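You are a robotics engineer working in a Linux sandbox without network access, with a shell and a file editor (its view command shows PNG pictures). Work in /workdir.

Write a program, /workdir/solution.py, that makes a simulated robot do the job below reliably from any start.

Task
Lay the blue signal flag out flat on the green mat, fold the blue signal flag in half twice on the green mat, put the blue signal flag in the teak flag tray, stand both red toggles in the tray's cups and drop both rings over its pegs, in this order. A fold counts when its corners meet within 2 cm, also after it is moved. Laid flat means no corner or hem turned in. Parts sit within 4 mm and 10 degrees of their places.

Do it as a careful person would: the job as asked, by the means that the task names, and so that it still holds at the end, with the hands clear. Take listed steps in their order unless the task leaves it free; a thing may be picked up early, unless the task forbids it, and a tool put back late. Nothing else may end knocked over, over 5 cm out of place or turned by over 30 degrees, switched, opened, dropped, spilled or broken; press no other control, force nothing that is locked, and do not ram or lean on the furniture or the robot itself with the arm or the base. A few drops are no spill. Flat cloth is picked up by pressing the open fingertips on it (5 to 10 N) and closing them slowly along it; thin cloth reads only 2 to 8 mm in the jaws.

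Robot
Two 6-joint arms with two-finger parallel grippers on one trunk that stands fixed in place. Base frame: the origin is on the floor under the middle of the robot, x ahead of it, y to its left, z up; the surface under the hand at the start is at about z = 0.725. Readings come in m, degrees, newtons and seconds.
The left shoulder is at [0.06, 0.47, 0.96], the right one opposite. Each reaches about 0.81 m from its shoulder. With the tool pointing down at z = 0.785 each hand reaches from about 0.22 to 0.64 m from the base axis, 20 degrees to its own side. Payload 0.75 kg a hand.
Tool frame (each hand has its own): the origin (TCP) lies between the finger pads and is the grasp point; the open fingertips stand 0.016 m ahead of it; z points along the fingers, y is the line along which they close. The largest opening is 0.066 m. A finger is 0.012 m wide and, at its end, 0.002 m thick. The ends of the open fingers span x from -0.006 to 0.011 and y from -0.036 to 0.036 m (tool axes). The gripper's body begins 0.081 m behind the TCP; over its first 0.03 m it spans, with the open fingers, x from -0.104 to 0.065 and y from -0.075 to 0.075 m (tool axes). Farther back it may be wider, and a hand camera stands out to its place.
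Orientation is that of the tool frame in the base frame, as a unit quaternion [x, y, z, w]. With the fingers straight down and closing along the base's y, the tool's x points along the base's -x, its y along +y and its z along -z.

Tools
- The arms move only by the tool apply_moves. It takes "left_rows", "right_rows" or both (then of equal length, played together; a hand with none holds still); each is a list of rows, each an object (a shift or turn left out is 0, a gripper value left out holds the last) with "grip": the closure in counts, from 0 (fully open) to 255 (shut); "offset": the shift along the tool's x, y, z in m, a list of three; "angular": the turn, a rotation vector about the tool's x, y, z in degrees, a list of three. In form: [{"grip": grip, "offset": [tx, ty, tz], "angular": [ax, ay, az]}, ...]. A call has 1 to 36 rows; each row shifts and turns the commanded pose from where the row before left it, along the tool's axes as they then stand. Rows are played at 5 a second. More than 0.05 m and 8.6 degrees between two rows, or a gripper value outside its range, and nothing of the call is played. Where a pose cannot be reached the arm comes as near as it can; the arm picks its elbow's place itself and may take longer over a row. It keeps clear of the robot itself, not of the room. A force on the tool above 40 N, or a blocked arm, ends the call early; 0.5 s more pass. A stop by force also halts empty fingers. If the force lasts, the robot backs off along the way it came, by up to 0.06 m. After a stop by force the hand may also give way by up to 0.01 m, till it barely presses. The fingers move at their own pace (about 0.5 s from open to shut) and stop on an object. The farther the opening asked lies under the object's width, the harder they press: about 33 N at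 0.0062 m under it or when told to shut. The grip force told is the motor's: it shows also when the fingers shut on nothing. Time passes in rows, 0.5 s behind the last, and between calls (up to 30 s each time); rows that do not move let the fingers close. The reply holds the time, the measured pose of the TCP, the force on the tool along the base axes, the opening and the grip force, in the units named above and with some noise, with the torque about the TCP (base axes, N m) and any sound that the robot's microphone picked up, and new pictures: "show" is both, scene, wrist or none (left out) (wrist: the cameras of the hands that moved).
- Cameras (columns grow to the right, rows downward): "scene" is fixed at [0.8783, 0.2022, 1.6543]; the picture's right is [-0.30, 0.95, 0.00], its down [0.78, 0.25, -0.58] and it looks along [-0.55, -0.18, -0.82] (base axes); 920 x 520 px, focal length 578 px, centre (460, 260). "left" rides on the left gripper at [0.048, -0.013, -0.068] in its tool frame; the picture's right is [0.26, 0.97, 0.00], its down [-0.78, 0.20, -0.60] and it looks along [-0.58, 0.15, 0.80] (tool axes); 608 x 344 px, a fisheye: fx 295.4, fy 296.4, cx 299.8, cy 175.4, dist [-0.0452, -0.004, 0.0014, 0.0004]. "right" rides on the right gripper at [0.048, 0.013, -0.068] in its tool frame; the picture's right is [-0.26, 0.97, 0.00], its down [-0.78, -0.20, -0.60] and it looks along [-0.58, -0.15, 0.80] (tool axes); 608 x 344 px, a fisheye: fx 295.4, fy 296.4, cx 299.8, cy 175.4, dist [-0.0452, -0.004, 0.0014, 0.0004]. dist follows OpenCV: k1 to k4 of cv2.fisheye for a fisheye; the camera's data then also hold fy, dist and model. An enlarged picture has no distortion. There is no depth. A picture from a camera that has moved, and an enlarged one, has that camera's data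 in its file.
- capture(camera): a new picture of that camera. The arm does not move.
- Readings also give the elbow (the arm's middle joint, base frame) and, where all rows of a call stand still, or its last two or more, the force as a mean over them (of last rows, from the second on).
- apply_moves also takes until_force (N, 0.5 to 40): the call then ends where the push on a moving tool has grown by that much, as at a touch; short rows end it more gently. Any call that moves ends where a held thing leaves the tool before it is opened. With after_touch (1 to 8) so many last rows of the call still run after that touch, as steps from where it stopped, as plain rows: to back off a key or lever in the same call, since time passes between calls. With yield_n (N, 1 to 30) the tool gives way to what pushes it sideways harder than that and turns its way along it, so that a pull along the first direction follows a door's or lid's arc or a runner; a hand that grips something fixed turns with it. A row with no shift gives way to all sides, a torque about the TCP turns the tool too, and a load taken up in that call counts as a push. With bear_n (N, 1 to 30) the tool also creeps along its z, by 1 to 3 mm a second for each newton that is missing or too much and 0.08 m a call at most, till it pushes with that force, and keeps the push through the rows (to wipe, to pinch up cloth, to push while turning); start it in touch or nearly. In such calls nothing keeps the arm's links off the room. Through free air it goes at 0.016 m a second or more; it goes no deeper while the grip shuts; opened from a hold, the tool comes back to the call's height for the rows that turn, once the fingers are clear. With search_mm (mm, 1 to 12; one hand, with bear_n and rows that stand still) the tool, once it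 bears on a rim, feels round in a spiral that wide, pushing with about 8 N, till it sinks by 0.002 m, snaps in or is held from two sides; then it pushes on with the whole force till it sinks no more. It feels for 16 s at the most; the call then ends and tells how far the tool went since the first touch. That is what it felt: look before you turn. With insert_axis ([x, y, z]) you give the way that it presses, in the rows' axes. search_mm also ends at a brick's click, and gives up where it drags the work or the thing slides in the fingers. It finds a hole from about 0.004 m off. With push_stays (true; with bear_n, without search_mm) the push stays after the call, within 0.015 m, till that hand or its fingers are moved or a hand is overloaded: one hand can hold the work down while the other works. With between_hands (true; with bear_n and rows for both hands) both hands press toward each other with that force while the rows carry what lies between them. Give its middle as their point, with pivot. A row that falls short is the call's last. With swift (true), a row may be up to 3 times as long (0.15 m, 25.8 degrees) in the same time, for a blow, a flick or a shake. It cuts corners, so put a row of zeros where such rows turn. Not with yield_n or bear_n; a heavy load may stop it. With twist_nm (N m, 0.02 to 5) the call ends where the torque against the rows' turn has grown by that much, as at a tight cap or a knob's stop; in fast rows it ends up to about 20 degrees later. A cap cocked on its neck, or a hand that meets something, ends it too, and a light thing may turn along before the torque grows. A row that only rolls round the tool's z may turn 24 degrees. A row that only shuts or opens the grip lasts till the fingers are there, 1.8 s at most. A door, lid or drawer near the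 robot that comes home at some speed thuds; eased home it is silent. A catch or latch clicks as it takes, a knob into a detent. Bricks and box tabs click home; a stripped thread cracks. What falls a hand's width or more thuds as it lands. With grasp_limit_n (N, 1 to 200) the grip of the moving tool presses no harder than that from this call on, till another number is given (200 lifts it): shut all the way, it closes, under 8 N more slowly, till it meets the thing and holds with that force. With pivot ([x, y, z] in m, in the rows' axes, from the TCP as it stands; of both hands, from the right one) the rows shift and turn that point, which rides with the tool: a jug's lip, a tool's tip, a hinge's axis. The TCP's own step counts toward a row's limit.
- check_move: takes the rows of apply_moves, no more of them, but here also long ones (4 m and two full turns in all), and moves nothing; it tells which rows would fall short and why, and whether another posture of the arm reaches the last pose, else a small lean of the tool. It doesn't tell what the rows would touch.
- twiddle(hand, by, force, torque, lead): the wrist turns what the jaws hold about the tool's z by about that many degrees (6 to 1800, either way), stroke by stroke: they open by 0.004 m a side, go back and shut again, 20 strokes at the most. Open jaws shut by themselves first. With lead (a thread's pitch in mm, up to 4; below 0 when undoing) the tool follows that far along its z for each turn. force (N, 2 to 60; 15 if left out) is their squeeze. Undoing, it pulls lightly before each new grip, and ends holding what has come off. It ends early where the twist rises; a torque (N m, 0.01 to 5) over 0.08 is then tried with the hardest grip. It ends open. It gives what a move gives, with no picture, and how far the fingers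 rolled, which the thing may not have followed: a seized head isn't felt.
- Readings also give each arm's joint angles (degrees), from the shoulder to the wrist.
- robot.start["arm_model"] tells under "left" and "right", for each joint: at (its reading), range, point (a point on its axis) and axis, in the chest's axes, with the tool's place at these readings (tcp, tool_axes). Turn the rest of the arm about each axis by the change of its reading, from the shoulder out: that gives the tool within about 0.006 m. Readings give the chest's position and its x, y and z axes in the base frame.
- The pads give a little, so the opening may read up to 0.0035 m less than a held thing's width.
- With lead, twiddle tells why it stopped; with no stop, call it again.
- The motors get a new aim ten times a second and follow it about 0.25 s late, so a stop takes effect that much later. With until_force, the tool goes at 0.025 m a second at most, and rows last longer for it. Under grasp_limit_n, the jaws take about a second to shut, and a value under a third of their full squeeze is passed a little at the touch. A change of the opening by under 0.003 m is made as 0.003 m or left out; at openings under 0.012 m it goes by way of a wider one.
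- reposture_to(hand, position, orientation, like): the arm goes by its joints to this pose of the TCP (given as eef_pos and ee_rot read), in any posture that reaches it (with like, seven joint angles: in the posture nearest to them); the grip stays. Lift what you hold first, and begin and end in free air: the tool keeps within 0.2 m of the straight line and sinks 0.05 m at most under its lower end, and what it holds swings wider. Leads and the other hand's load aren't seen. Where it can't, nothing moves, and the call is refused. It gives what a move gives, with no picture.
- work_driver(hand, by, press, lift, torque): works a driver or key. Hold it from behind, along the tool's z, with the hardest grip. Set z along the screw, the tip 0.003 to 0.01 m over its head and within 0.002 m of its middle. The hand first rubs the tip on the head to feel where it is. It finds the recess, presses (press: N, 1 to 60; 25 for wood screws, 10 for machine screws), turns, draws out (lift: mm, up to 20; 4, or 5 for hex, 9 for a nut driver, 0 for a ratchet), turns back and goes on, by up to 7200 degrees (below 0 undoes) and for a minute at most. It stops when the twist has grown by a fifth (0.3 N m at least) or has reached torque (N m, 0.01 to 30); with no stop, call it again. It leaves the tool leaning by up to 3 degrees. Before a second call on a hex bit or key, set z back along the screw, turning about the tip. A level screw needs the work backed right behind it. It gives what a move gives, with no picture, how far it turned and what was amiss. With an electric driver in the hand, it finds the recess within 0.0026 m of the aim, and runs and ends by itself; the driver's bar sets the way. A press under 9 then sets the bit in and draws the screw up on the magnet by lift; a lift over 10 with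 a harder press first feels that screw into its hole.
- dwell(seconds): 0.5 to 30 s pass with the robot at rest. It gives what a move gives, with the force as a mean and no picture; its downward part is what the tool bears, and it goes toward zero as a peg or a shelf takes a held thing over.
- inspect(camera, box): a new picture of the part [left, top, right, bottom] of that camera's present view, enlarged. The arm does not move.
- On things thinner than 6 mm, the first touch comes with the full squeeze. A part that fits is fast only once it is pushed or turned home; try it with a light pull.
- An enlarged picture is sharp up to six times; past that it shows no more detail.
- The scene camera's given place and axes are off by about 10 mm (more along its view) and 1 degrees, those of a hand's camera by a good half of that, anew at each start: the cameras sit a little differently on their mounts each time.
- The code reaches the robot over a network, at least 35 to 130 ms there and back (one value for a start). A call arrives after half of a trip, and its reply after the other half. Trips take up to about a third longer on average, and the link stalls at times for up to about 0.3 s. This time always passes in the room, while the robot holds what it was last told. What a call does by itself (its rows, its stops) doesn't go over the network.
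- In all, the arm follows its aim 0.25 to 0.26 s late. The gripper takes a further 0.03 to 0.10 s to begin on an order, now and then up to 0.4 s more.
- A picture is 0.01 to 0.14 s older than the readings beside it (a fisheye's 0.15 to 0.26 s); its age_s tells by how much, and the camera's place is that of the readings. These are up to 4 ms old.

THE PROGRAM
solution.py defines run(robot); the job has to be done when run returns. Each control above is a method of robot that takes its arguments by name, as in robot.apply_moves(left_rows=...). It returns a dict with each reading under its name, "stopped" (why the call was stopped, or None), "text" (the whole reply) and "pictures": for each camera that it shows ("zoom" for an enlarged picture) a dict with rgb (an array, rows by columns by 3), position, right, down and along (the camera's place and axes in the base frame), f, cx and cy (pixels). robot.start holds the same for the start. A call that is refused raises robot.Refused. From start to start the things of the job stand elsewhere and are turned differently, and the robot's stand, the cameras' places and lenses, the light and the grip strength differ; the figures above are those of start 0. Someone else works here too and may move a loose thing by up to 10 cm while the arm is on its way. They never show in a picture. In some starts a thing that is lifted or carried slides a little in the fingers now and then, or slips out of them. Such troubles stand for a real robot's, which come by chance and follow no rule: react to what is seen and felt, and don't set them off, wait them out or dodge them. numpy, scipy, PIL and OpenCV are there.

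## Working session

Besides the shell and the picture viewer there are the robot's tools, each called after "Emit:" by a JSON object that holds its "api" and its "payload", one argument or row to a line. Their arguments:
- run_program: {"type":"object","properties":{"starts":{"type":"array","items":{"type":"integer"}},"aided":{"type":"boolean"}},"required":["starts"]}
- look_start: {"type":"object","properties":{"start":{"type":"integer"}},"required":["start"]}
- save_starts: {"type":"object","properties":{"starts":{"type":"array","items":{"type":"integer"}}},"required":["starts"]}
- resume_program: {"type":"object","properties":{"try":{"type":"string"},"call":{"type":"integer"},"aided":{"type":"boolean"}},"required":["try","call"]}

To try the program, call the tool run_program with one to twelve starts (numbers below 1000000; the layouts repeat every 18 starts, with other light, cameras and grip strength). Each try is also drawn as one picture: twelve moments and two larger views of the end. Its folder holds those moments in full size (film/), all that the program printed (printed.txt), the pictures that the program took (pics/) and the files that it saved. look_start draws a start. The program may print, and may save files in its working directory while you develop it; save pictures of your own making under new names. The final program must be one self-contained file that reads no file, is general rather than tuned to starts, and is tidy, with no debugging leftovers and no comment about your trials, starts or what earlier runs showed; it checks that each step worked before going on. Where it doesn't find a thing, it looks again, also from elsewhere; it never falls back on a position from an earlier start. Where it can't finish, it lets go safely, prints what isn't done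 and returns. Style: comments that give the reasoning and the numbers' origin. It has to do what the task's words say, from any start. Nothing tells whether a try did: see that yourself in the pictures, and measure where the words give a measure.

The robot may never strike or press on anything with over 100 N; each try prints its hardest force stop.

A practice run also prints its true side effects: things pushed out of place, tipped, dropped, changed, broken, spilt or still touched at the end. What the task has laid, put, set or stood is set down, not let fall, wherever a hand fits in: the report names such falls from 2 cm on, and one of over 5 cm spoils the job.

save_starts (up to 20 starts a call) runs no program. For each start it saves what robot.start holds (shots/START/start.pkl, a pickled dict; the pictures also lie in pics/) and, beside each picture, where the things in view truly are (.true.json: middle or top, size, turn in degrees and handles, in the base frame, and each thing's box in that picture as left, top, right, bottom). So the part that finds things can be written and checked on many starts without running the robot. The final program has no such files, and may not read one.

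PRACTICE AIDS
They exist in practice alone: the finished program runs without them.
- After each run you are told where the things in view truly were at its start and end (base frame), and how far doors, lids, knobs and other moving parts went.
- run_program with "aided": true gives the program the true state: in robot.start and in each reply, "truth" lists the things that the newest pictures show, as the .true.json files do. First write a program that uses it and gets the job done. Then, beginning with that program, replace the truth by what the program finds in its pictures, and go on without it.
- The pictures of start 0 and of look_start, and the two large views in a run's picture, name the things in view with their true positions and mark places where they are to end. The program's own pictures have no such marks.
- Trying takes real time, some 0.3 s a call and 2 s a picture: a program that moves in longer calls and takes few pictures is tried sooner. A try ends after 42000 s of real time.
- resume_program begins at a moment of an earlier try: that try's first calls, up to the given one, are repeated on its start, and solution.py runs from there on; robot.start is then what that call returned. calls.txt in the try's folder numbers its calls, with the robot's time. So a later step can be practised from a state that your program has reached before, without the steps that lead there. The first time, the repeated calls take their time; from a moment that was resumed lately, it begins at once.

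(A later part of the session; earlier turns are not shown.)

```bash
cd /workdir; cat src/00_head.py src/10_geom.py src/20_arm.py
```

```text
"""Spread and fold the signal flag, stow it in the tray, then stow toggles and rings."""
import itertools

import cv2
import numpy as np
from scipy import ndimage
from scipy.optimize import least_squares
from scipy.spatial.transform import Rotation

TABLE = 0.725                      # height of the table top, from the job sheet
MAT = np.array([0.38, 0.46])       # the green mat, measured: depth and width
TIP = 0.016                        # the fingertips stand this far ahead of the TCP
JAW = 0.066                        # largest opening
UP = np.array([0.0, 0.0, 1.0])


class Trouble(Exception):
    """A step did not work and the program has no further way to try it."""
# ---------------------------------------------------------------- geometry

def unit(v):
    v = np.asarray(v, float)
    return v / (np.linalg.norm(v, axis=-1, keepdims=True) + 1e-12)


def turn(rotvec):
    return cv2.Rodrigues(np.asarray(rotvec, float))[0]


def rotvec(R):
    return Rotation.from_matrix(R).as_rotvec()


def frame(R, p):
    T = np.eye(4)
    T[:3, :3], T[:3, 3] = R, p
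    return T


def inverse(T):
    return frame(T[:3, :3].T, -T[:3, :3].T @ T[:3, 3])


def apply(T, points):
    return np.asarray(points, float) @ T[:3, :3].T + T[:3, 3]


def nudge(six):
    """A small rigid motion: rotation vector, then shift."""
    return frame(turn(six[:3]), six[3:])


def shifted(T, shift):
    return frame(T[:3, :3], T[:3, 3] + shift)


def lifted(poses, height):
    return {arm: shifted(T, UP * height) for arm, T in poses.items()}


def between(A, B, s):
    """The pose a share s of the way from A to B."""
    R = A[:3, :3] @ turn(s * rotvec(A[:3, :3].T @ B[:3, :3]))
    return frame(R, (1 - s) * A[:3, 3] + s * B[:3, 3])


def heading(degrees):
    a = np.radians(degrees)
    return np.array([np.cos(a), np.sin(a), 0.0])


def bearing(v):
    return np.degrees(np.arctan2(v[1], v[0]))


def wrapped(degrees, period=360.0):
    return (degrees + period / 2) % period - period / 2


def first_good(values, good):
    """The first of the values that is good, or else the last."""
    return next((v for v in values if good(v)), values[-1])


def at(xy, z):
    return np.array([xy[0], xy[1], z], float)


def attitude(yaw, lean=0.0, roll=0.0):
    """Tool axes for fingers that point down and lean toward the bearing yaw.

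    The jaws close square to that bearing, and the hand camera looks along it.
    """
    fingers_down = np.diag([-1.0, 1.0, -1.0])
    return Rotation.from_euler("ZYX", [yaw, -lean, roll], degrees=True).as_matrix() @ fingers_down


def tips_at(point, R):
    """The tool pose that puts the middle of the fingertips on a point."""
    return frame(R, np.asarray(point, float) - TIP * R[:, 2])


def tips_of(T):
    return T[:3, 3] + TIP * T[:3, 2]


# ---------------------------------------------------------------- pictures

class View:
    """A picture with its lens and the camera's calibrated pose."""

    def __init__(self, picture, owner, joints=None):
        self.rgb = (np.asarray(picture["rgb"]) * owner.balance).astype(np.float32)
        self.focal = np.array([picture["f"], picture.get("fy", picture["f"])])
        self.centre = np.array([picture["cx"], picture["cy"]]) - 0.5
        self.dist = picture["dist"] if picture.get("model") == "fisheye" else None
        u, _, v = np.linalg.svd(np.array([picture[k] for k in ("right", "down", "along")]).T)
        self.told = frame(u @ v, picture["position"])
        self.owner, self.joints = owner, joints
        self.place()

    def place(self):
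        self.pose = self.owner.camera_pose(self.told, self.joints)
        self.eye = self.pose[:3, 3]

    def _bend(self, angle):
        return 1 + sum(k * angle ** (2 * i + 2) for i, k in enumerate(self.dist))

    def own_rays(self, pixels):
        xy = (np.asarray(pixels, float) - self.centre) / self.focal
        if self.dist is None:
            return unit(np.concatenate([xy, np.ones_like(xy[..., :1])], -1))
        angle = bent = np.linalg.norm(xy, axis=-1, keepdims=True)
        for _ in range(8):
            angle = bent / self._bend(angle)
        return np.concatenate([unit(xy) * np.sin(angle), np.cos(angle)], -1)

    def rays(self, pixels):
        return self.own_rays(pixels) @ self.pose[:3, :3].T

    def on_level(self, pixels, z):
        d = self.rays(pixels)
        return self.eye + d * (z - self.eye[2]) / np.minimum(d[..., 2:], -1e-3)

    def pixels(self, points):
        c = apply(inverse(self.pose), points)
        if self.dist is None:
            return c[..., :2] / np.maximum(c[..., 2:], 1e-3) * self.focal + self.centre
        angle = np.arctan2(np.linalg.norm(c[..., :2], axis=-1, keepdims=True), c[..., 2:])
        return unit(c[..., :2]) * angle * self._bend(angle) * self.focal + self.centre

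    def shows(self, points, margin=0):
        p = self.pixels(points)
        size = np.array(self.rgb.shape[1::-1])
        return np.all((p >= margin) & (p <= size - 1 - margin), axis=-1)


class Plan:
    """A picture redrawn as seen from straight above, on the level z."""

    def __init__(self, view, middle, half, z, step=0.001):
        self.step, self.z = step, z
        self.origin = np.asarray(middle[:2], float) - half
        n = np.round(2 * np.broadcast_to(half, 2) / step).astype(int) + 1
        grid = np.stack(np.meshgrid(np.arange(n[0]), np.arange(n[1])), -1)
        self.points = self.world(grid)
        p = view.pixels(self.points).astype(np.float32)
        self.rgb = cv2.remap(view.rgb, p[..., 0], p[..., 1], cv2.INTER_LINEAR)

    def world(self, cells):
        xy = np.asarray(cells, float) * self.step + self.origin
        return np.concatenate([xy, np.full_like(xy[..., :1], self.z)], -1)

    def cells(self, points):
        return (np.asarray(points, float)[..., :2] - self.origin) / self.step


def sample(image, pixels):
    """Bilinear values of an image at pixel positions."""
    where = [pixels[..., 1], pixels[..., 0]]
    if image.ndim == 2:
        return ndimage.map_coordinates(image, where, order=1, mode="nearest")
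    return np.stack([sample(image[..., k], pixels) for k in range(image.shape[2])], -1)


def smooth(rgb, sigma=1.0):
    return cv2.GaussianBlur(rgb.astype(np.float32), (0, 0), sigma)


def edges(grey, least):
    """Sub-pixel edge points of a smooth image, with normals toward the brighter side."""
    gx, gy = cv2.Sobel(grey, cv2.CV_32F, 1, 0) / 8, cv2.Sobel(grey, cv2.CV_32F, 0, 1) / 8
    slope = np.hypot(gx, gy)
    v, u = np.nonzero(slope > least)
    p, n, here = np.c_[u, v].astype(float), unit(np.c_[gx[v, u], gy[v, u]]), slope[v, u]
    a, b = sample(slope, p - n), sample(slope, p + n)
    crest = (here >= a) & (here > b)
    p += n * (0.5 * (a - b) / np.minimum(a + b - 2 * here, -1e-6))[:, None]
    return p[crest], n[crest]


def blobs(mask, least=1):
    """The connected parts of a mask with at least so many pixels, largest first."""
    _, labels, stats, _ = cv2.connectedComponentsWithStats(mask.astype(np.uint8))
    area = stats[:, cv2.CC_STAT_AREA]
    return [labels == i for i in np.argsort(-area) if i > 0 and area[i] >= least]


def disc(radius):
    return cv2.getStructuringElement(cv2.MORPH_ELLIPSE, (2 * radius + 1, 2 * radius + 1))


def opened(mask, radius):
    return cv2.morphologyEx(mask.astype(np.uint8), cv2.MORPH_OPEN, disc(radius)) > 0


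def closed(mask, radius):
    return cv2.morphologyEx(mask.astype(np.uint8), cv2.MORPH_CLOSE, disc(radius)) > 0


def channels(rgb):
    return np.moveaxis(np.asarray(rgb, np.float32) + 1, -1, 0)


# Colours are told by ratios of the channels, which hold under any brightness.
def is_green(rgb):
    r, g, b = channels(rgb)
    return (g > 1.15 * r) & (g > 1.08 * b) & (g > 30)


def is_blue(rgb):
    r, g, b = channels(rgb)
    return (b > 1.9 * r) & (b > 1.5 * g) & (b > 40)


def is_red(rgb):
    r, g, b = channels(rgb)
    return (r > 2.0 * g) & (r > 1.8 * b) & (g < 1.45 * b + 6) & (r > 50)


def is_wood(rgb):
    r, g, b = channels(rgb)
    return (r > 1.12 * g) & (g > 1.17 * b) & (r > 1.45 * b) & (r > 35)
# ---------------------------------------------------------------- arms and cameras

HAND = 0.2      # from the wrist's centre to the TCP, as in the arm model
# How far each joint trails its command through friction, measured in free air.
STICTION = np.radians([0.2, 1.0, 0.5, 0.25, 0.42, 0.35])
# The torque per radian of lead, from how far the hand gives under a known push.
STIFFNESS = np.array([200.0, 200.0, 170.0, 30.0, 45.0, 30.0])


class SceneCamera:
    name = "scene"

    def __init__(self):
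        self.mount, self.balance = np.zeros(6), np.ones(3)

    def camera_pose(self, told, joints):
        return told @ nudge(self.mount)


class Arm:
    """One arm: its kinematics, its calibration and the pose last commanded.

    The readings come from the motors, so the true pose is that of joints which
    stand off by small constant angles. All callers work in true poses.
    """

    def __init__(self, name, start):
        self.name, self.side = name, 1 if name == "left" else -1
        model = start["arm_model"][name]
        self.real = [j for j, axis in enumerate(model["axis"]) if np.any(axis)]
        chest = frame(np.array(start["chest axes"]).T, start["chest position"])
        self.axes = unit(np.array(model["axis"])[self.real] @ chest[:3, :3].T)
        self.points = apply(chest, np.array(model["point"])[self.real])
        self.zero = np.radians(model["at"])[self.real]
        self.limits = np.radians(model["range"])[self.real]
        u, _, v = np.linalg.svd(np.array(model["tool_axes"]).T)
        self.home = chest @ frame(u @ v, model["tcp"])
        self.shoulder = self.points[1]
        self.offsets, self.mount, self.balance = np.zeros(6), np.zeros(6), np.ones(3)
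        self.joints = self.zero
        self.read(start)
        self.command, self.grip, self.push = self.joints, 0.0, np.zeros(3)

    def read(self, reply):
        def get(key):
            return reply[f"{self.name}_{key}"]
        self.told = frame(Rotation.from_quat(get("ee_rot")).as_matrix(), get("eef_pos"))
        # The pose is read more finely than the joint angles, so these are refined from it.
        self.joints = self.solve(self.told, np.radians(get("joint angles"))[self.real])[0]
        self.width, self.force = get("grip_width"), np.array(get("ft_force"))

    def chain(self, q):
        """Tool pose, joint axes and a point on each axis at the joint angles q."""
        T, axes, points = np.eye(4), [], []
        for axis, point, angle in zip(self.axes, self.points, q - self.zero):
            axes.append(T[:3, :3] @ axis)
            points.append(T[:3, :3] @ point + T[:3, 3])
            R = turn(axis * angle)
            T = T @ frame(R, point - R @ point)
        return T @ self.home, np.array(axes), np.array(points)

    def solve(self, goal, q=None):
        """Joint angles for a tool pose by damped Newton steps, and whether they reach it."""
        q = np.array(self.joints if q is None else q)
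        for _ in range(60):
            T, axes, points = self.chain(q)
            # The hand's length weighs turns against shifts.
            miss = np.r_[goal[:3, 3] - T[:3, 3], HAND * rotvec(goal[:3, :3] @ T[:3, :3].T)]
            if np.linalg.norm(miss) < 5e-5:
                return q, True
            J = np.c_[np.cross(axes, T[:3, 3] - points), HAND * axes].T
            step = np.linalg.solve(J.T @ J + 1e-5 * np.eye(6), J.T @ miss)
            q = np.clip(q + step * min(1, 0.3 / np.abs(step).max()), *self.limits.T)
        return q, False

    def posture(self, goal):
        """The usual joint angles (elbow up, wrist bent down) for a pose, or None."""
        azimuth = self.outward(goal[:3, 3] - HAND * goal[:3, 2])
        roll = wrapped(bearing(goal[:3, 1]) - 90 - azimuth)
        for guess in (roll, roll - 360 * np.sign(roll)):
            q, reached = self.solve(goal, np.radians([-self.side * azimuth, 20, 100, 0, 60,
                                                      self.side * np.clip(guess, -170, 170)]))
            if reached and q[4] > 0:
                return q
        return None

    def error(self, q):
        """What turns a pose as read at the joint angles q into the true one."""
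        return self.chain(q + self.offsets)[0] @ inverse(self.chain(q)[0])

    def camera_pose(self, told, joints):
        return self.error(joints) @ told @ nudge(self.mount)

    @property
    def pose(self):
        return self.chain(self.joints + self.offsets)[0]

    def outward(self, point):
        return bearing(np.asarray(point)[:2] - self.shoulder[:2])

    def stretch(self, goal):
        """Distance from shoulder to wrist; the arm is straight at 0.606 m."""
        return np.linalg.norm(goal[:3, 3] - HAND * goal[:3, 2] - self.shoulder)

    def line(self, goals, counts):
        """Joint angles (as read) along straight lines through true poses."""
        q, last, track = self.joints + self.offsets, self.pose, []
        for goal, n in zip(goals, counts):
            for i in range(n):
                q = self.solve(between(last, goal, (i + 1) / n), q)[0]
                track.append(q - self.offsets)
            dbg('reach', self, goal, q)
            last = goal
        return track

    def bend(self, q, force):
        """The lead of each joint that makes the fingertips push with this force."""
        T, axes, points = self.chain(q)
        return np.cross(axes, tips_of(T) - points) @ force / STIFFNESS

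    def commands(self, track, push):
        """Joint commands for a track: each joint is led by as much as friction holds it back.

        The push of the fingertips changes to the new one over the first rows.
        """
        lead = self.command - self.joints - self.bend(self.joints, self.push)
        last, out = self.joints, []
        for i, q in enumerate(track):
            lead = np.clip(lead + 6 * (q - last), -STICTION, STICTION)
            share = min(1, (i + 1) / min(len(track), 3))
            out.append(q + lead + self.bend(q, self.push + share * (push - self.push)))
            last = q
        self.push = push
        return out

    def reckon(self, track):
        """Correct the command, which the robot does not report, after a move in free air.

        Pressing and stops shift it, but a joint that has just moved trails it by its stiction.
        """
        first = max(len(track) - 4, 0)
        asked, went = track[-1] - track[first], self.joints - track[first]
        moving = (np.abs(asked) > 1.5 * STICTION) | (first == 0) & (went * np.sign(asked) > 0.002)
        lead = np.clip(self.command - self.joints, -STICTION, STICTION)
        self.command = self.joints + np.where(moving, np.sign(asked) * STICTION, lead)


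class Rig:
    """Both arms and the three cameras behind the robot's calls."""

    def __init__(self, robot):
        self.robot = robot
        self.left, self.right = self.arms = [Arm(n, robot.start) for n in ("left", "right")]
        self.scene = SceneCamera()
        self.reply = robot.start

    def other(self, arm):
        return self.right if arm is self.left else self.left

    def look(self, camera, box=None):
        if box is None:
            picture = self.robot.capture(camera=camera.name)["pictures"][camera.name]
        else:
            box = [int(round(b)) for b in box]
            picture = self.robot.inspect(camera=camera.name, box=box)["pictures"]["zoom"]
        return View(picture, camera, getattr(camera, "joints", None))

    def play(self, commands, grips=None, **options):
        """Send each arm through its list of joint commands, one row each."""
        rows = {arm: [] for arm in commands}
        for k in range(len(next(iter(commands.values())))):
            ends = {arm: (arm.chain(arm.command)[0], arm.chain(c[k])[0]) for arm, c in commands.items()}
            # A row may shift by 0.05 m and turn by 8.6 degrees; swift ones by three times that.
            scale = 3 if options.get("swift") else 1
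            n = max(count_rows(A, B, 0.049 * scale, 0.148 * scale) for A, B in ends.values())
            for arm, (A, B) in ends.items():
                arm.command = commands[arm][k]
                for i in range(n):
                    step = inverse(between(A, B, i / n)) @ between(A, B, (i + 1) / n)
                    rows[arm].append({"offset": step[:3, 3].round(6).tolist(),
                                      "angular": np.degrees(rotvec(step[:3, :3])).round(4).tolist()})
                    if grips and arm in grips:
                        arm.grip = rows[arm][-1]["grip"] = float(np.clip(grips[arm][k], 0, 255))
        for first in range(0, len(rows[arm]), 36):
            part = {a.name + "_rows": r[first:first + 36] for a, r in rows.items()}
            self.reply = self.robot.apply_moves(**part, **options)
            for arm in self.arms:
                arm.read(self.reply)
            if self.reply["stopped"]:
                dbg('log', 'STOP', self.reply['t'], self.reply['stopped'][:70])
                for arm in commands:
                    arm.command = arm.joints
                break
        return self.reply

    def run(self, tracks, rest=0, free=True, jaws=None, push=None, **options):
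        """Follow joint tracks, while the jaws go evenly to the given openings."""
        count = len(next(iter(tracks.values())))
        grips = {arm: np.linspace(arm.grip, 255 * (1 - width / JAW), count + 1)[1:]
                 for arm, width in (jaws or {}).items()}
        commands = {arm: arm.commands(track, push[arm] if push else np.zeros(3))
                    for arm, track in tracks.items()}
        starts = {arm: arm.joints for arm in tracks}
        reply = self.play({arm: c + c[-1:] * rest for arm, c in commands.items()},
                          {arm: np.r_[g, [g[-1]] * rest] for arm, g in grips.items()}, **options)
        if free and not push and not reply["stopped"] and "bear_n" not in options:
            for arm, track in tracks.items():
                arm.reckon([starts[arm]] + track)
        return reply

    def move(self, paths, speed=0.15, **options):
        """Move on straight lines through true poses, the arms in step; speed is in m/s."""
        paths = {arm: p if isinstance(p, list) else [p] for arm, p in paths.items()}
        counts = np.max([[count_rows(A, B, speed / 5, 0.13) for A, B in zip([arm.pose] + p, p)]
                         for arm, p in paths.items()], axis=0)
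        return self.run({arm: arm.line(p, counts) for arm, p in paths.items()}, **options)

    def travel(self, goals, height=0.08, **options):
        """Go up till all of each hand is so far above the table, across, and down to the goals."""
        def raised(T):
            lowest = min(apply(T, BODY_POINTS)[:, 2].min(), tips_of(T)[2] - 0.033 * abs(T[2, 1]))
            return shifted(T, UP * max(0.0, TABLE + height - lowest))
        ways = {arm: [arm.pose, raised(arm.pose), raised(goal), goal] for arm, goal in goals.items()}
        postures = {arm: arm.posture(way[2]) for arm, way in ways.items()}
        if any(q is None for q in postures.values()):
            raise Trouble("a place is out of reach")
        tracks = {arm: [arm.joints] for arm in goals}
        for leg in range(3):
            count = max(count_rows(way[leg], way[leg + 1], 0.046, 0.135) for way in ways.values())
            if all(np.allclose(way[leg], way[leg + 1], atol=0.004) for way in ways.values()) and leg != 1:
                continue
            for arm, way in ways.items():
                q = first = tracks[arm][-1] + arm.offsets
                for share in np.arange(1, count + 1) / count:
                    T = between(way[leg], way[leg + 1], share)
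                    if leg == 1:
                        # The joints choose the way round, so that none of them meets its stop.
                        q = first + share * (postures[arm] - first)
                        T[:3, :3] = arm.chain(q)[0][:3, :3]
                        T[0, 3] += max(0.0, 0.015 - platform_gap(T))
                    q = arm.solve(T, q)[0]
                    tracks[arm].append(q - arm.offsets)
        return self.run({arm: track[1:] for arm, track in tracks.items()}, **options)

    def peer(self, goals, height=0.08, **options):
        """Travel to these poses and return what each hand's camera sees there."""
        # The pictures are up to 0.26 s old, so the hands rest a moment first.
        reply = self.travel(goals, height, rest=2, show="wrist", **options)
        return {arm: View(reply["pictures"][arm.name], arm, arm.joints) for arm in goals}

    def close_up(self, camera, view, points):
        """An enlarged picture round these points; view is the camera's present whole picture."""
        pixels, size = view.pixels(np.array(points)), np.array(view.rgb.shape[1::-1])
        low, high = np.clip(pixels.min(0), 0, size - 50), np.clip(pixels.max(0), 50, size)
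        return self.look(camera, np.r_[low, np.maximum(high, low + 50)])

    def home_in(self, goals, heights, force=10.0):
        """Come down over the goals by these heights; tells whether the way was free.

        Each step makes up for the last one's miss. Joints that keep turning one way
        are not held up by their stiction, so three steps end within about 1 mm.
        """
        for height in heights:
            reply = self.move(lifted(goals, height), 0.07)
            if reply["stopped"] or any(arm.force[2] > force for arm in goals):
                return False
        return True

    def hold(self, arms, rows, jaws=None, **options):
        """Stand still for so many rows, while the jaws go to the given openings."""
        grips = {arm: np.linspace(arm.grip, 255 * (1 - width / JAW), rows + 1)[1:]
                 for arm, width in (jaws or {}).items()}
        return self.play({arm: [arm.command] * rows for arm in arms}, grips, **options)


def count_rows(A, B, shift, twist):
    """How many rows lead from one pose to another within these steps."""
    return int(np.ceil(max(np.linalg.norm(B[:3, 3] - A[:3, 3]) / shift,
                           np.linalg.norm(rotvec(A[:3, :3].T @ B[:3, :3])) / twist, 1)))
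```

```bash
cd /workdir; cat src/25_clear.py src/40_touch.py src/45_flag_sight.py src/46_tray_sight.py
```

```text
# ---------------------------------------------------------------- reach and clearance

REACH = 0.588                          # the longest stretch of an arm that still leaves it nimble
PLATFORM = np.array([0.18, 0.835])     # front and top of the robot's own platform, as pictured
# The hand as boxes (low corner, high corner) in tool axes, measured in pictures:
# rail, body and wrist, stalk, the box on it, and the camera.
HAND_BOXES = np.array([
    [[-0.028, -0.076, -0.100], [0.028, 0.076, -0.074]],
    [[-0.030, -0.028, -0.225], [0.030, 0.028, -0.074]],
    [[-0.070, -0.020, -0.140], [-0.030, 0.020, -0.100]],
    [[-0.110, -0.026, -0.138], [-0.064, 0.026, -0.094]],
    [[0.028, -0.026, -0.094], [0.063, 0.026, -0.066]]])
BODY_POINTS = np.array([low + share * (high - low) for low, high in HAND_BOXES
                        for share in itertools.product(np.linspace(0, 1, 4), repeat=3)])


def platform_gap(T):
    p = apply(T, BODY_POINTS)
    return np.maximum(p[:, 0] - PLATFORM[0], p[:, 2] - PLATFORM[1]).min()


def hand_gap(A, B):
    """The least distance between the bodies of two hands."""
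    def one_way(T):
        p = apply(T, BODY_POINTS)[:, None]
        out = np.maximum(HAND_BOXES[:, 0] - p, p - HAND_BOXES[:, 1])
        return np.linalg.norm(np.maximum(out, 0), axis=-1).min()
    return min(one_way(inverse(A) @ B), one_way(inverse(B) @ A))
# ---------------------------------------------------------------- handling cloth

def tilted(R, way, degrees):
    """Tool axes turned so that the top of the hand leans the given way."""
    return turn(np.cross(UP, way) * np.radians(degrees)) @ R


def leaning(arm, points, yaw, least=0):
    """Tool axes that lean toward the bearing yaw just enough for the fingertips to reach the points."""
    return attitude(yaw, first_good(range(least, 38, 2), lambda lean: all(
        arm.stretch(tips_at(point, attitude(yaw, lean))) < REACH - 0.005 for point in points)))


def rolled(T, angle):
    """The pose with the line between its fingertips so many radians off level."""
    axis = unit(np.cross(T[:3, 1], UP))
    return tips_at(tips_of(T), turn(axis * (angle - np.arcsin(T[2, 1]))) @ T[:3, :3])


def resting(T):
    """The pose raised so that the lowest edge of leaning fingertips is where their middle was."""
    return shifted(T, -UP * min(x * T[2, 0] for x in (-0.0035, 0.0085)))


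def press(rig, goals, force, openings, clear):
    """Set the fingertips down on their goals, aiming from so far above, and bear on them."""
    goals = {arm: resting(T) for arm, T in goals.items()}
    rig.move(lifted(goals, clear + 0.02), 0.2, jaws=openings)
    rig.home_in(goals, (clear + 0.008, clear))
    rig.move(lifted(goals, 0.0005), 0.04, free=False)
    bear(rig, list(goals), force)


def bear(rig, arms, force):
    """Push straight down until each hand feels this force."""
    asked = {arm: force for arm in arms}
    for _ in range(4):
        rig.run({arm: [arm.joints] * 2 for arm in arms}, rest=1,
                push={arm: -UP * f for arm, f in asked.items()})
        # On the way down the joints' friction adds about 2 N to the reading.
        felt = {arm: arm.force[2] - 2.0 for arm in arms}
        if all(-0.2 < f / force - 1 < 0.7 for f in felt.values()):
            return
        asked = {arm: np.clip(asked[arm] + 0.5 * (force - felt[arm]), 0.6 * force, 1.6 * force)
                 for arm in arms}


def let_up(rig, arms):
    """Take the push off first, so that the fingertips rise without plucking at the cloth."""
    rig.run({arm: [arm.joints] * 2 for arm in arms}, push={arm: -UP for arm in arms})
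    rig.move({arm: [shifted(arm.pose, UP * h) for h in (0.004, 0.008, 0.035)] for arm in arms}, 0.1)


def levelling(arm, slope):
    """The command that gives the line between the fingertips this slope, by the wrist alone."""
    T, axes, _ = arm.chain(arm.joints + arm.offsets)
    step = np.linalg.solve(axes[3:].T, (slope - np.arcsin(T[2, 1])) * unit(np.cross(T[:3, 1], UP)))
    lead = step + STICTION[3:] * np.clip(step / 0.003, -1, 1)
    return np.r_[arm.command[:3], (arm.joints + arm.bend(arm.joints, arm.push))[3:] + lead]


def stroke(rig, goals, force, stages):
    """Slide the bearing fingertips through stages of openings; each stage lists those of its rows.

    Half a degree of slope would lift one fingertip off the cloth, so it is
    corrected between the stages.
    """
    slopes = {arm: np.arcsin(T[2, 1]) for arm, T in goals.items()}
    for stage in zip(*(stages[arm] for arm in goals)):
        for _ in range(3):
            reply = rig.play({arm: [levelling(arm, slopes[arm])] * len(stage[0]) for arm in goals},
                             {arm: 255 * (1 - np.array(w) / JAW) for arm, w in zip(goals, stage)})
            dbg('stroke', rig, goals, slopes)
            if not reply["stopped"]:
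                break
            # Cloth that creeps under the pads can read as a slip, which ends the call and the push.
            for arm in goals:
                arm.push = np.zeros(3)
            stage = [w[-1:] for w in stage]
            bear(rig, list(goals), force)


def pinch(rig, goals, force, opening):
    """Shut the bearing fingers slowly; a ridge of cloth rises between them."""
    stages = [[opening], [opening - 0.006], [opening - 0.013], [opening / 2 - 0.0025], [0, 0]]
    stroke(rig, goals, force, {arm: stages for arm in goals})


def has_cloth(arms):
    """Empty jaws read no opening at all, a ridge of this cloth 1.5 mm and more."""
    return all(arm.width > 0.0006 for arm in arms)


def dipped(T, way, dip, opening):
    """The pose with the fingertip on the given side lower than the other one by dip."""
    return rolled(T, -dip / opening * np.sign(T[:3, 1] @ way))


def drag(rig, goals, force):
    """Slide the bearing fingertips to new places; the cloth goes with them."""
    def to_go(arm):
        return (tips_of(goals[arm]) - tips_of(arm.pose)) * [1, 1, 0]
    # The cloth's friction on the mat is about half of the push.
    ways = {arm: to_go(arm) / (np.linalg.norm(to_go(arm)) + 0.004) for arm in goals}
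    if rig.move({arm: tips_at(tips_of(arm.pose) + to_go(arm) - 0.01 * ways[arm], T[:3, :3])
                 for arm, T in goals.items()}, 0.05,
                push={arm: force * (0.5 * ways[arm] - UP) for arm in goals})["stopped"]:
        return
    dbg('aim', rig, goals)
    # The soft arms run on or lag by some millimetres, so the rest of the way is measured.
    steps = {arm: arm.solve(shifted(arm.pose, to_go(arm)), arm.joints + arm.offsets)[0]
             - arm.offsets - arm.joints for arm in goals}
    rig.play({arm: [arm.command + share * steps[arm] for share in (0.5, 1)] for arm in goals})
    dbg('aim', rig, goals)
# ---------------------------------------------------------------- seeing the flag

FLAG = np.array([0.300, 0.378])    # depth and width of the spread flag, measured
HOIST = 0.024                      # width of the white strip along its left hem
# The corners' order: near left, near right, far right, far left.
DIAGONALS = np.array([[-1, 1, 0], [-1, -1, 0], [1, -1, 0], [1, 1, 0]])


class Border:
    """Where the flag ends in a picture: points on the table, with outward normals.

    White is much like the grey table, so it counts as flag only on a given mat;
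    beyond that mat's edge the white strip is taken to lie left of the blue.
    """

    def __init__(self, view, middle, half, step, mat=None):
        plan = Plan(view, middle, half, TABLE + 0.001, step)
        rgb = smooth(plan.rgb)
        cloth, green = is_blue(rgb), is_green(rgb)
        if mat is not None and green.any():
            white = ~green & (rgb.min(2) > 0.95 * np.median(rgb[green, 1]))
            rows = round(HOIST / step)
            strip = cv2.dilate(opened(cloth, 1).astype(np.uint8), np.ones((rows, 1)), anchor=(0, rows - 1)) > 0
            cloth = closed(cloth | np.where(mat.covers(plan.points, 0.003), white, strip), 3)
        cloth = sum(blobs(opened(cloth, 1), 3e-4 / step ** 2), np.zeros(cloth.shape))
        p, n = edges(smooth(255 * cloth, 1.5), 20)
        inside, outside = (sample(rgb, p + n * d / step) for d in (0.005, -0.005))
        # Where the black robot lies outside, it only hides the flag.
        free = is_green(outside) | (outside[:, 0] > 0.6 * inside[:, 2])
        self.points = plan.world(p[free]) * [1, 1, 0] + TABLE * UP
        self.normals = np.c_[-n[free], np.zeros(free.sum())]
        self.step = step

    def extreme(self, way):
        return self.points[np.argmax(self.points @ way)] if len(self.points) else None

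    def bulge(self, point, out):
        """How far beyond this point the border passes it."""
        off = self.points - point
        near = (self.normals @ out > 0.5) & (np.abs(off @ np.cross(UP, out)) < 0.008) & (np.abs(off @ out) < 0.03)
        return np.median(off[near] @ out) if near.any() else 0.0

    def hem(self, start, along, out, length, within):
        """The hem that runs about so from start, as (point, direction), or None."""
        s, d = (self.points - start) @ along, (self.points - start) @ out
        keep = (self.normals @ out > 0.85) & (s > 0.005) & (s < length) & (np.abs(d) < within)
        s, d = s[keep], d[keep]
        if len(s) < 5:
            return None
        # Of all slopes up to 11 degrees, take the line that has most points within 1.5 mm.
        offsets = np.sort(d - np.linspace(-0.2, 0.2, 21)[:, None] * s)
        votes = np.array([np.searchsorted(o, o + 0.003) - np.arange(len(o)) for o in offsets])
        i, j = np.unravel_index(np.argmax(votes), votes.shape)
        on = np.abs(d - (i - 10) * 0.02 * s - offsets[i, j] - 0.0015) < 0.002
        if on.sum() * self.step < max(0.012, 0.2 * length):
            return None
        s, d = s[on], d[on]
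        # A short piece tells little about the slope, which then stays as expected.
        slope = np.mean((s - s.mean()) * d) / (s.var() + 0.008 ** 2)
        return start + (d.mean() - slope * s.mean()) * out, unit(along + slope * out)


class Corner:
    """A corner of the flag, with the directions in which its side hem and cross hem leave it."""

    def __init__(self, point, along, inward):
        self.point, self.along, self.inward = at(point, TABLE), unit(along), unit(inward)

    def spot(self, along, inward, height=0.0):
        return self.point + along * self.along + inward * self.inward + height * UP

    def seen(self, view, within=0.025, lengths=(0.1, 0.1)):
        """This corner as the picture shows it, where the lines of its hems cross; or None.

        A curled tip misleads, so the lines are better than the tip itself.
        """
        strip = HOIST if self.inward[1] < 0 else 0.0
        border = Border(view, self.spot(0.04, 0.04 + strip), 0.1, 0.0007)
        start = self.spot(0, strip)
        side = border.hem(start, self.along, -self.inward, lengths[0], within)
        cross = border.hem(start, self.inward, -self.along, lengths[1], within)
        if side is None or cross is None:
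            return None
        steps = np.linalg.solve(np.c_[side[1], -cross[1]][:2], (cross[0] - side[0])[:2])
        return Corner(side[0] + steps[0] * side[1] - strip * cross[1], side[1], cross[1])


def corners_from(points):
    """The four corners of a quadrilateral, given as points in the usual order."""
    return [Corner(points[i], points[3 - i] - points[i], points[i ^ 1] - points[i]) for i in range(4)]


def rough_flag(rig, mat):
    """The flag's corners from the scene camera, as its farthest points along the diagonals."""
    border = Border(rig.look(rig.scene), (0.48, 0.0), np.array([0.29, 0.48]), 0.002, mat)
    if len(border.points) < 100:
        return None
    return corners_from([border.extreme(way) for way in DIAGONALS])


def loose_corners(view, near, out):
    """The corner tips that stand out of the folded flag near a point, and the way they point.

    out is about the way from the flag's middle to them. Returns None if there are none.
    """
    plan = Plan(view, near, 0.075, near[2] + 0.004, 0.0004)
    rgb = smooth(plan.rgb, 0.8)
    r, g, b = channels(rgb)
    # White cloth takes on a little of the colour of the mat or the tray under it.
    white = (b > 0.72 * r) & (r > 0.93 * g) & (g > 0.45 * np.percentile(g, 99))
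    clear = view.shows(plan.points, 1)
    parts = blobs(closed((is_blue(rgb) | white | (b > 1.15 * np.maximum(r, g)) & (b > 60)) & clear, 2), 3000)
    if not parts:
        return None
    contour = max(cv2.findContours(parts[0].astype(np.uint8), cv2.RETR_EXTERNAL, cv2.CHAIN_APPROX_NONE)[0], key=len)[:, 0]
    points = plan.world(contour)
    # How far the outline turns round each point, over 4 mm to either side.
    before, after = unit(points - np.roll(points, 10, 0)), unit(np.roll(points, -10, 0) - points)
    sharpness = np.degrees(np.arctan2(-np.cross(before, after)[:, 2] + 0.05, np.sum(before * after, 1)))
    ground = (is_green(rgb) | is_wood(rgb)) & clear
    outside = plan.cells(points + 0.003 * unit(before - after))
    whole = ndimage.binary_erosion(clear, iterations=12)[contour[:, 1], contour[:, 0]]
    tips = points[(sharpness > 55) & (sharpness == ndimage.maximum_filter1d(sharpness, 13, mode="wrap"))
                  & whole & (sample(ground.astype(float), outside) > 0.5)]
    if not len(tips):
        return None
    # Every corner is equally far from the flag's middle; what lies well behind is a ripple in a hem.
    tips = tips[tips @ out > (tips @ out).max() - 0.03]
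    cloth = plan.points[parts[0]]
    cloth = cloth[np.linalg.norm(cloth - tips.mean(0), axis=1) < 0.055]
    return tips - 0.004 * UP, unit(tips.mean(0) - cloth.mean(0))
# ---------------------------------------------------------------- seeing rigid things

class Outline:
    """The rim of a mask in a picture, as points where its rays meet the table."""

    def __init__(self, view, mask, is_ground, depth=0.0):
        """Only those rims count behind which the mask goes on for the given depth."""
        p, n = edges(smooth(255 * mask, 1.2), 25)
        size = np.array(mask.shape[::-1])
        keep = np.all((p > 5) & (p < size - 6), axis=1) & is_ground(sample(smooth(view.rgb), p - 4 * n))
        points = view.on_level(p, TABLE)
        if depth:
            along = unit(view.on_level(p + n[:, ::-1] * [-1, 1], TABLE) - points)
            keep &= sample(mask * 1.0, view.pixels(points + depth * np.cross(UP, along))) > 0.5
        self.points = points[keep][::2, :2]
        self.eye = view.eye

    def misses(self, body):
        """How far each point lies outside the shadow that a convex body casts from the camera."""
        shadow = self.eye + (body - self.eye) * ((TABLE - self.eye[2]) / (body[:, 2:] - self.eye[2]))
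        hull = shadow[cv2.convexHull(shadow[:, :2].astype(np.float32), returnPoints=False)[:, 0], :2]
        normals = unit((np.roll(hull, -1, 0) - hull)[:, ::-1] * [1, -1])
        return (self.points @ normals.T - np.sum(hull * normals, 1)).max(1)


def fit_body(outlines, body, guess, scales):
    """The numbers for which body(numbers) fits the outlines, and the share of points that agree."""
    def misses(x):
        return np.concatenate([o.misses(body(x)) for o in outlines])
    x = np.array(guess, float)
    if len(misses(x)) < 15:
        return x, 0.0
    for scale in scales:
        x = least_squares(misses, x, loss="cauchy", f_scale=scale, x_scale="jac", max_nfev=25).x
    return x, np.mean(np.abs(misses(x)) < 2 * scales[-1])


def box_corners(low, high):
    return np.array(list(itertools.product(*zip(low, high))), float)


class Tray:
    """The tray's place: middle x, y and turn. Its axes are ahead (away from its ledge) and left.

    All its measures were taken from close pictures.
    """
    BODY = np.vstack([box_corners([-0.0925, -0.125, 0], [0.1425, 0.125, 0.032]),
                      box_corners([-0.1425, -0.123, 0], [-0.0925, 0.123, 0.006])])
    FLOOR = 0.006                  # the top of its floor and of its ledge
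    SEATS = 0.010                  # the height at which toggles and rings rest
    INSIDE = np.array([0.025, 0.0, FLOOR])
    HALF_INSIDE = np.array([0.1115, 0.119])
    CUPS = np.array([[-0.1155, 0.033, 0.023], [-0.1155, 0.093, 0.023]])
    PEGS = np.array([[-0.1155, -0.093, 0.033], [-0.1155, -0.033, 0.033]])

    def __init__(self, place):
        self.place = np.array(place, float)
        self.pose = frame(turn(UP * self.place[2]), at(self.place, TABLE))
        self.yaw = np.degrees(self.place[2])

    def world(self, points):
        return apply(self.pose, points)

    def holds(self, points, margin=0.0):
        """Whether the points lie within its walls."""
        own = apply(inverse(self.pose), points) - self.INSIDE
        return np.all(np.abs(own[..., :2]) < self.HALF_INSIDE + margin, axis=-1)

    def seen(self, views):
        """The tray as these pictures show it near this place, or None."""
        def is_ground(rgb):
            return ~is_wood(rgb) & (is_green(rgb) | (rgb.min(-1) > 70))
        outlines = []
        for view in views:
            wood = opened(closed(is_wood(smooth(view.rgb)), 2), 2)
            # The table has a wooden rim too, but that is narrower than 35 mm.
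            outline = Outline(view, wood, is_ground, 0.035)
            outline.points = outline.points[np.abs(outline.misses(self.world(self.BODY))) < 0.11]
            outlines.append(outline)
        place, share = fit_body(outlines, lambda x: Tray(x).world(self.BODY), self.place,
                                (0.03, 0.008, 0.002))
        return Tray(place) if share > 0.45 else None


def wooden_things(view):
    """The plan points of each wooden thing on the table, the largest first."""
    plan = Plan(view, (0.47, 0.0), np.array([0.28, 0.6]), TABLE + 0.01, 0.003)
    wood = opened(closed(is_wood(smooth(plan.rgb)), 2), 6)
    return [plan.points[part] for part in blobs(wood, 600)]


def rough_tray(view):
    things = wooden_things(view)
    # The tray covers 0.07 m2, four times as much as the board.
    if not things or len(things[0]) * 0.003 ** 2 < 0.027:
        return None
    middle, _, angle = cv2.minAreaRect(things[0][:, :2].astype(np.float32))
    return Tray([*middle, np.radians(wrapped(angle, 90))]).seen([view])
```

```bash
cd /workdir; cat src/47_part_sight.py src/50_tray.py src/90_run.py
```

```text
# ---------------------------------------------------------------- seeing toggles and rings

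def spokes(axes, count):
    """So many directions square to each axis, evenly spread."""
    axes = np.asarray(axes)[..., None, :]
    first = unit(np.cross(axes, [0.3, 0.5, 0.8]))
    angle = np.arange(count)[:, None] * 2 * np.pi / count
    return np.cos(angle) * first + np.sin(angle) * np.cross(axes, first)


def climb(score, start, spread, rounds, count):
    """The numbers with the best score, by sampling ever more narrowly round the best eighth."""
    chance, mean, cover = np.random.default_rng(0), np.array(start, float), np.diag(np.square(spread))
    for _ in range(rounds):
        x = chance.multivariate_normal(mean, cover, count)
        best = x[np.argsort(-score(x))[:count // 8]]
        mean, cover = best.mean(0), 0.7 * np.cov(best.T) + 0.3 * cover
    return mean


def slopes(rgb, sigma):
    """The relative change of each colour over one sigma, along columns and rows."""
    level = np.log(smooth(rgb, sigma) + 0.3 * rgb.mean() + 1)
    return np.stack(np.gradient(level, axis=(1, 0)), -1) * sigma


def edginess(change, along):
    """How clearly an edge runs in this direction; the roots keep a few strong edges from ruling."""
    across, along = (np.linalg.norm(np.einsum("...ck,...k->...c", change, w), axis=-1)
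                     for w in (along[..., ::-1] * [-1, 1], along))
    return np.sqrt(across) - 0.7 * np.sqrt(along)


class Part:
    """A toggle or a ring: a turned body with its middle and its axis, which points upward.

    Both are glossy and mirror the colours round them, so they are measured by their edges.
    """

    def __init__(self, centre, axis=UP):
        self.centre, self.axis = np.array(centre, float), unit(axis) * (1 if axis[2] >= 0 else -1)
        self.tilt = np.degrees(np.arccos(min(self.axis[2], 1)))

    def moved(self, T):
        return type(self)(apply(T, self.centre), T[:3, :3] @ self.axis)

    def points(self):
        return np.vstack([self.centre + self.WIDTH / 2 * spokes(self.axis, 16) + height * self.axis
                          for height in np.linspace(-self.HALF, self.HALF, 7)])

    def surround(self, margin):
        return box_corners(self.points().min(0) - margin, self.points().max(0) + margin)

    def fitted(self, view, known=False):
        """The part as a close picture shows it near this place, or None; known: so is its axis."""
        scale = view.focal[0] / ((self.centre - view.eye) @ view.pose[:3, 2])
        changes = [slopes(view.rgb, blur * scale) for blur in (0.0007, 0.00025)]
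        ray, fits = unit(self.centre - view.eye), []
        # A search with a free tilt may take one edge for another, so the expected tilt is tried too.
        for seed, sway in itertools.product([self] if known else self.seeds(view), (0.015, 0.15)):
            def poses(x):
                return (seed.centre + x[:, :2] @ spokes(ray, 4)[:2] + x[:, 2:3] * ray,
                        unit(seed.axis + x[:, 3:] @ spokes(seed.axis, 4)[:2]))

            def score(x, change):
                centres, axes = poses(x)
                pixels = view.pixels(self.curves(centres[:, None], axes[:, None], view.eye))
                cells = np.clip(pixels.round(), 0, np.array(change.shape[1::-1]) - 1).astype(int)
                return edginess(change[cells[..., 1], cells[..., 0]], unit(np.gradient(pixels, axis=2))).mean((0, 2))
            x = climb(lambda x: score(x, changes[0]), np.zeros(5), [0.002, 0.002, 0.005, sway, sway], 7, 200)
            x = climb(lambda x: score(x, changes[1]), x, [0.0006, 0.0006, 0.003, 0.04, 0.04], 9, 120)[None]
            fits.append((score(x, changes[1])[0], type(self)(*(p[0] for p in poses(x)))))
        quality, part = max(fits, key=lambda fit: fit[0])
        dbg('log', self.NAME, 'fit', sorted([float(f[0].round(2)) for f in fits])[::-1][:3])
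        red = is_red(sample(smooth(view.rgb), view.pixels(part.centre + np.outer([-0.7, 0.7], self.HALF * part.axis))))
        return part if quality > self.LEAST and red.any() == self.RED else None


class Socket(Part):
    """The top of a cup or peg, known by its circles: each has a radius and lies so far below the top."""
    HALF, RED, LEAST = 0.0, False, 0.17

    def seeds(self, view):
        return [self] + [type(self)(self.centre + 0.005 * way) for way in spokes(UP, 4)]

    def curves(self, centres, axes, eye):
        return np.array([centres + radius * spokes(axes[:, 0], 28) - depth * axes for radius, depth in self.CIRCLES])


class Cup(Socket):
    NAME, WIDTH, CIRCLES = "cup", 0.026, [(0.013, 0.0), (0.0107, 0.0), (0.0097, 0.001)]


class Peg(Socket):
    NAME, WIDTH, CIRCLES = "peg", 0.012, [(0.006, 0.002), (0.0038, 0.0)]


class Ring(Part):
    NAME, WIDTH, HALF, RED = "ring", 0.030, 0.0035, False
    GRIP, BITE = 0.0, 0.0032       # where along its axis it is held, and how far the tips pass that point
    LEAST = 0.19                   # its edges score 0.25 and more, other things 0.15 at most
    SOCKET, PLAY = Peg, 0.003      # its place, and how far off that it still goes home
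    CARRY, SEAT = 0.062, 0.013     # the height of its bottom over the seated toggles, and where it is let go

    @staticmethod
    def candidates(view, middle, half):
        """Places where edges run round a middle on all sides, the likeliest first."""
        plan = Plan(view, middle, half, TABLE + 0.009)
        change = slopes(plan.rgb, 0.9)
        grey = plan.rgb.min(2) > 0.35 * plan.rgb.max(2)
        y, x = np.mgrid[-17:18, -17:18]
        sectors = []
        for way in (heading(angle)[:2] for angle in range(0, 360, 45)):
            kernel = (np.abs(np.hypot(x, y) - 12) < 4.5) & (x * way[0] + y * way[1] > 0.92 * np.hypot(x, y))
            edge = edginess(change, way[::-1] * [-1, 1]) * grey
            sectors.append(cv2.filter2D(edge.astype(np.float32), -1, kernel / kernel.sum()))
        score = np.sort(sectors, axis=0)[:5].mean(0) * view.shows(plan.points, 4)
        peaks = np.argwhere((score == ndimage.maximum_filter(score, 21)) & (score > 0.08))
        peaks = peaks[np.argsort(-score[tuple(peaks.T)])[:4]]
        return [Ring(plan.world(p[::-1])) for p in peaks]

    def seeds(self, view):
        """A tilted circle looks the same from two sides, so the search begins at several tilts."""
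        return [self] + [Ring(self.centre, UP + 0.45 * heading(angle)) for angle in range(0, 360, 90)]

    @staticmethod
    def curves(centres, axes, eye):
        """Its outer and inner outline, and the three creases that run 30 degrees apart along its top."""
        outward = spokes(axes[:, 0], 28)
        core = centres + 0.0115 * outward
        rim = unit(np.cross(np.cross(axes, outward), eye - core))
        creases = [np.cos(a) * axes + np.sin(a) * outward for a in np.radians([-30, 0, 30])]
        return core + 0.0035 * np.array([rim, -rim] + creases)


class Toggle(Part):
    NAME, WIDTH, HALF, RED = "toggle", 0.018, 0.0225, True
    GRIP, BITE = 0.0125, 0.005
    LEAST = 0.17
    SOCKET, PLAY = Cup, 0.0012
    CARRY, SEAT = 0.045, 0.011

    @staticmethod
    def candidates(view, middle, half):
        plan = Plan(view, middle, half, TABLE + 0.02)
        red = opened(closed(is_red(smooth(plan.rgb)), 4), 3) & view.shows(plan.points)
        places = [plan.points[part].mean(0) for part in blobs(red, 120) if part.sum() < 4000]
        # The one nearest to the robot's middle goes first, so that it is not carried over the other.
        return [Toggle(p) for p in sorted(places, key=lambda p: np.linalg.norm(p - HANDOVER))]

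    def seeds(self, view):
        """Standing on the table or the board, or lying any way round."""
        def level(z):
            return view.on_level(view.pixels(self.centre), TABLE + z)
        return ([Toggle(level(z)) for z in (0.0225, 0.0315)]
                + [Toggle(level(0.011), heading(angle)) for angle in range(0, 180, 30)])

    @staticmethod
    def curves(centres, axes, eye):
        """Its two sides, the rim of the nearer end, and the front of its groove and its farther end."""
        near = axes * np.sign(np.sum(axes * (eye - centres), -1, keepdims=True))
        side = 0.009 * unit(np.cross(near, eye - centres))
        angle = np.linspace(0.1, np.pi - 0.1, 16)[:, None]
        front = np.cos(angle) * side + np.sin(angle) * np.cross(side, near)
        heights = np.r_[np.linspace(-0.02, -0.005, 8), np.linspace(0.005, 0.02, 8)][:, None]
        # From the side, the outline takes in its 1 mm chamfers.
        end = 0.0215 + 0.0006 * (np.sum(near * unit(eye - centres), -1, keepdims=True) < 0.5)
        return centres + np.array([heights * near + side, heights * near - side, end * near - front]
                                  + [h * near + front for h in (end, 0.004, -end)])
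# ---------------------------------------------------------------- moving the tray

def resting_place(arm):
    """Out of the other hand's way and out of the scene camera's view of the mat."""
    return tips_at([0.29, arm.side * 0.36, TABLE + 0.16], attitude(0, 0))


def retire(rig, arms):
    away = {arm: resting_place(arm) for arm in arms
            if np.linalg.norm((arm.pose - resting_place(arm))[:3, 3]) > 0.02}
    if away:
        rig.travel(away)


def lookout(arm, target, distance, yaw, lean=0.0):
    """The pose from which the hand camera sees the target just clear of the fingertips."""
    sight = unit([-0.30, arm.side * 0.12, 0.95])
    for tilt in range(0, 40, 3):
        R = tilted(attitude(yaw, lean), -heading(arm.outward(target)), tilt)
        T = frame(R, target - R @ (sight * distance + [0.048, -arm.side * 0.013, -0.068]))
        if arm.stretch(T) < REACH - 0.02:
            break
    return T


class TrayKeeper:
    """Knows where the tray is, slides it aside for the work and brings it back afterwards."""

    def __init__(self, rig):
        self.rig, self.tray = rig, None
        self.moved = np.zeros(3)       # by the robot; what others do to it is theirs to answer for

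    def find(self, closely=True):
        """Look for the tray afresh, and refine what the scene camera shows by the right hand's."""
        rig, arm = self.rig, self.rig.right
        scene = rig.look(rig.scene)
        tray = rough_tray(scene) or self.tray
        if tray is None or closely:
            places = [(0.4, -0.33), (0.4, -0.45)] if tray is None else [tray.world([-0.03, 0, 0])] * 2
            for place, yaw in zip(places, (0, 60)):
                view = rig.peer({arm: lookout(arm, at(place, TABLE), 0.3, yaw, -5)}, jaws={arm: JAW})[arm]
                dbg('keep', rig, 'tray', view)
                guess = tray or rough_tray(view)
                found = guess and (guess.seen([scene, view]) or guess.seen([view]))
                if found:
                    break
            else:
                raise Trouble("the tray is not to be found")
            tray = found
        self.tray = tray
        dbg('tray', rig, tray)
        return tray

    def slide(self, change):
        """Take the tray by its right wall and change its place (x, y, turn) by so much."""
        rig, arm = self.rig, self.rig.right
        for _ in range(3):
            before = self.tray
            grasps = [tips_at(tray.world([0.02, -0.122, 0.016]), attitude(tray.yaw))
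                      for tray in (before, Tray(before.place + change))]
            rig.travel({arm: shifted(grasps[0], UP * 0.03)}, jaws={arm: 0.03})
            rig.move({arm: grasps[0]}, 0.06)
            rig.hold([arm], 3, jaws={arm: 0})
            dbg('arm', rig, 'wall', arm)
            # The wall is 6 mm thick.
            if arm.width > 0.002:
                rig.move({arm: grasps[1]}, 0.07)
            dbg('arm', rig, 'slid', arm)
            rig.hold([arm], 2, jaws={arm: 0.024})
            self.tray = Tray(before.place + change)
            done = self.find().place - before.place
            self.moved, change = self.moved + done, change - done
            if np.linalg.norm(change[:2]) < 0.018 and abs(change[2]) < np.radians(12):
                return
        raise Trouble("the tray does not slide as it should")

    def make_room(self, near, right):
        """Clear the flag's place, given by its near and right hems, and the way to the pegs."""
        corners = self.tray.world(Tray.BODY)
        rim = np.linspace(corners[:, None], corners[None], 12).reshape(-1, 3)
        # Beside the near corners the tilted right hand needs 75 mm, elsewhere 30 mm do.
        gaps = np.where(rim[:, 0] < near + 0.13, 0.075, 0.03)
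        aside = min(0.0, np.min(right - gaps - rim[:, 1]))
        # Over a peg the hand camera has to stay 25 mm clear of the robot's platform.
        sockets = self.tray.world(np.vstack([Tray.CUPS, Tray.PEGS]))
        ahead = max(0.0, PLATFORM[0] + 0.088 - sockets[:, 0].min())
        if np.hypot(ahead, aside) > 0.008:
            self.slide(np.array([ahead, aside - 0.005 * (aside < 0), 0.0]))

    def put_back(self):
        if np.linalg.norm(self.moved[:2]) > 0.025 or abs(self.moved[2]) > np.radians(15):
            self.find()
            self.slide(-self.moved)
# ---------------------------------------------------------------- the job

STEPS = ["lay the flag flat and fold it twice", "put the flag in the tray", "stand the toggles in the cups",
         "drop the rings over the pegs", "slide the tray back to its place"]


def job(rig):
    """Do the steps in their order; yields after each one that has been seen to hold."""
    mat, keeper = calibrate(rig), TrayKeeper(rig)
    dbg('calibrated', rig, mat)
    mover, places = PartMover(rig, keeper), [(Toggle, Tray.CUPS), (Ring, Tray.PEGS)]
    middle = fold_flag(rig, mat, keeper)
    yield
    stow_flag(rig, keeper, middle)
    dbg('shape', rig, 'STOWED')
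    yield
    for kind, sockets in places:
        mover.stow(kind, sockets)
        yield
    keeper.put_back()
    # The parts are looked at once more after that ride, and put right if need be.
    for kind, sockets in places:
        mover.stow(kind, sockets)
    keeper.put_back()
    dbg('shape', rig, 'END')
    yield


def let_go_safely(rig):
    """Lower whatever a hand still holds until it touches, open, and take both hands clear."""
    for arm in rig.arms:
        if arm.grip > 250 and arm.width > 0.0006:
            down = at(tips_of(arm.pose), TABLE + 0.003) - tips_of(arm.pose)
            rig.move({arm: shifted(arm.pose, down)}, 0.05, free=False, until_force=8)
            rig.hold([arm], 2, jaws={arm: min(arm.width + 0.012, JAW)})
    retire(rig, rig.arms)


def run(robot):
    rig, undone = Rig(robot), list(STEPS)
    try:
        for _ in job(rig):
            undone.pop(0)
    except (Trouble, robot.Refused) as trouble:
        print(f"Stopped: {trouble}.")
    print("Not done: " + "; ".join(undone) + "." if undone else "All done.")
    let_go_safely(rig)
```

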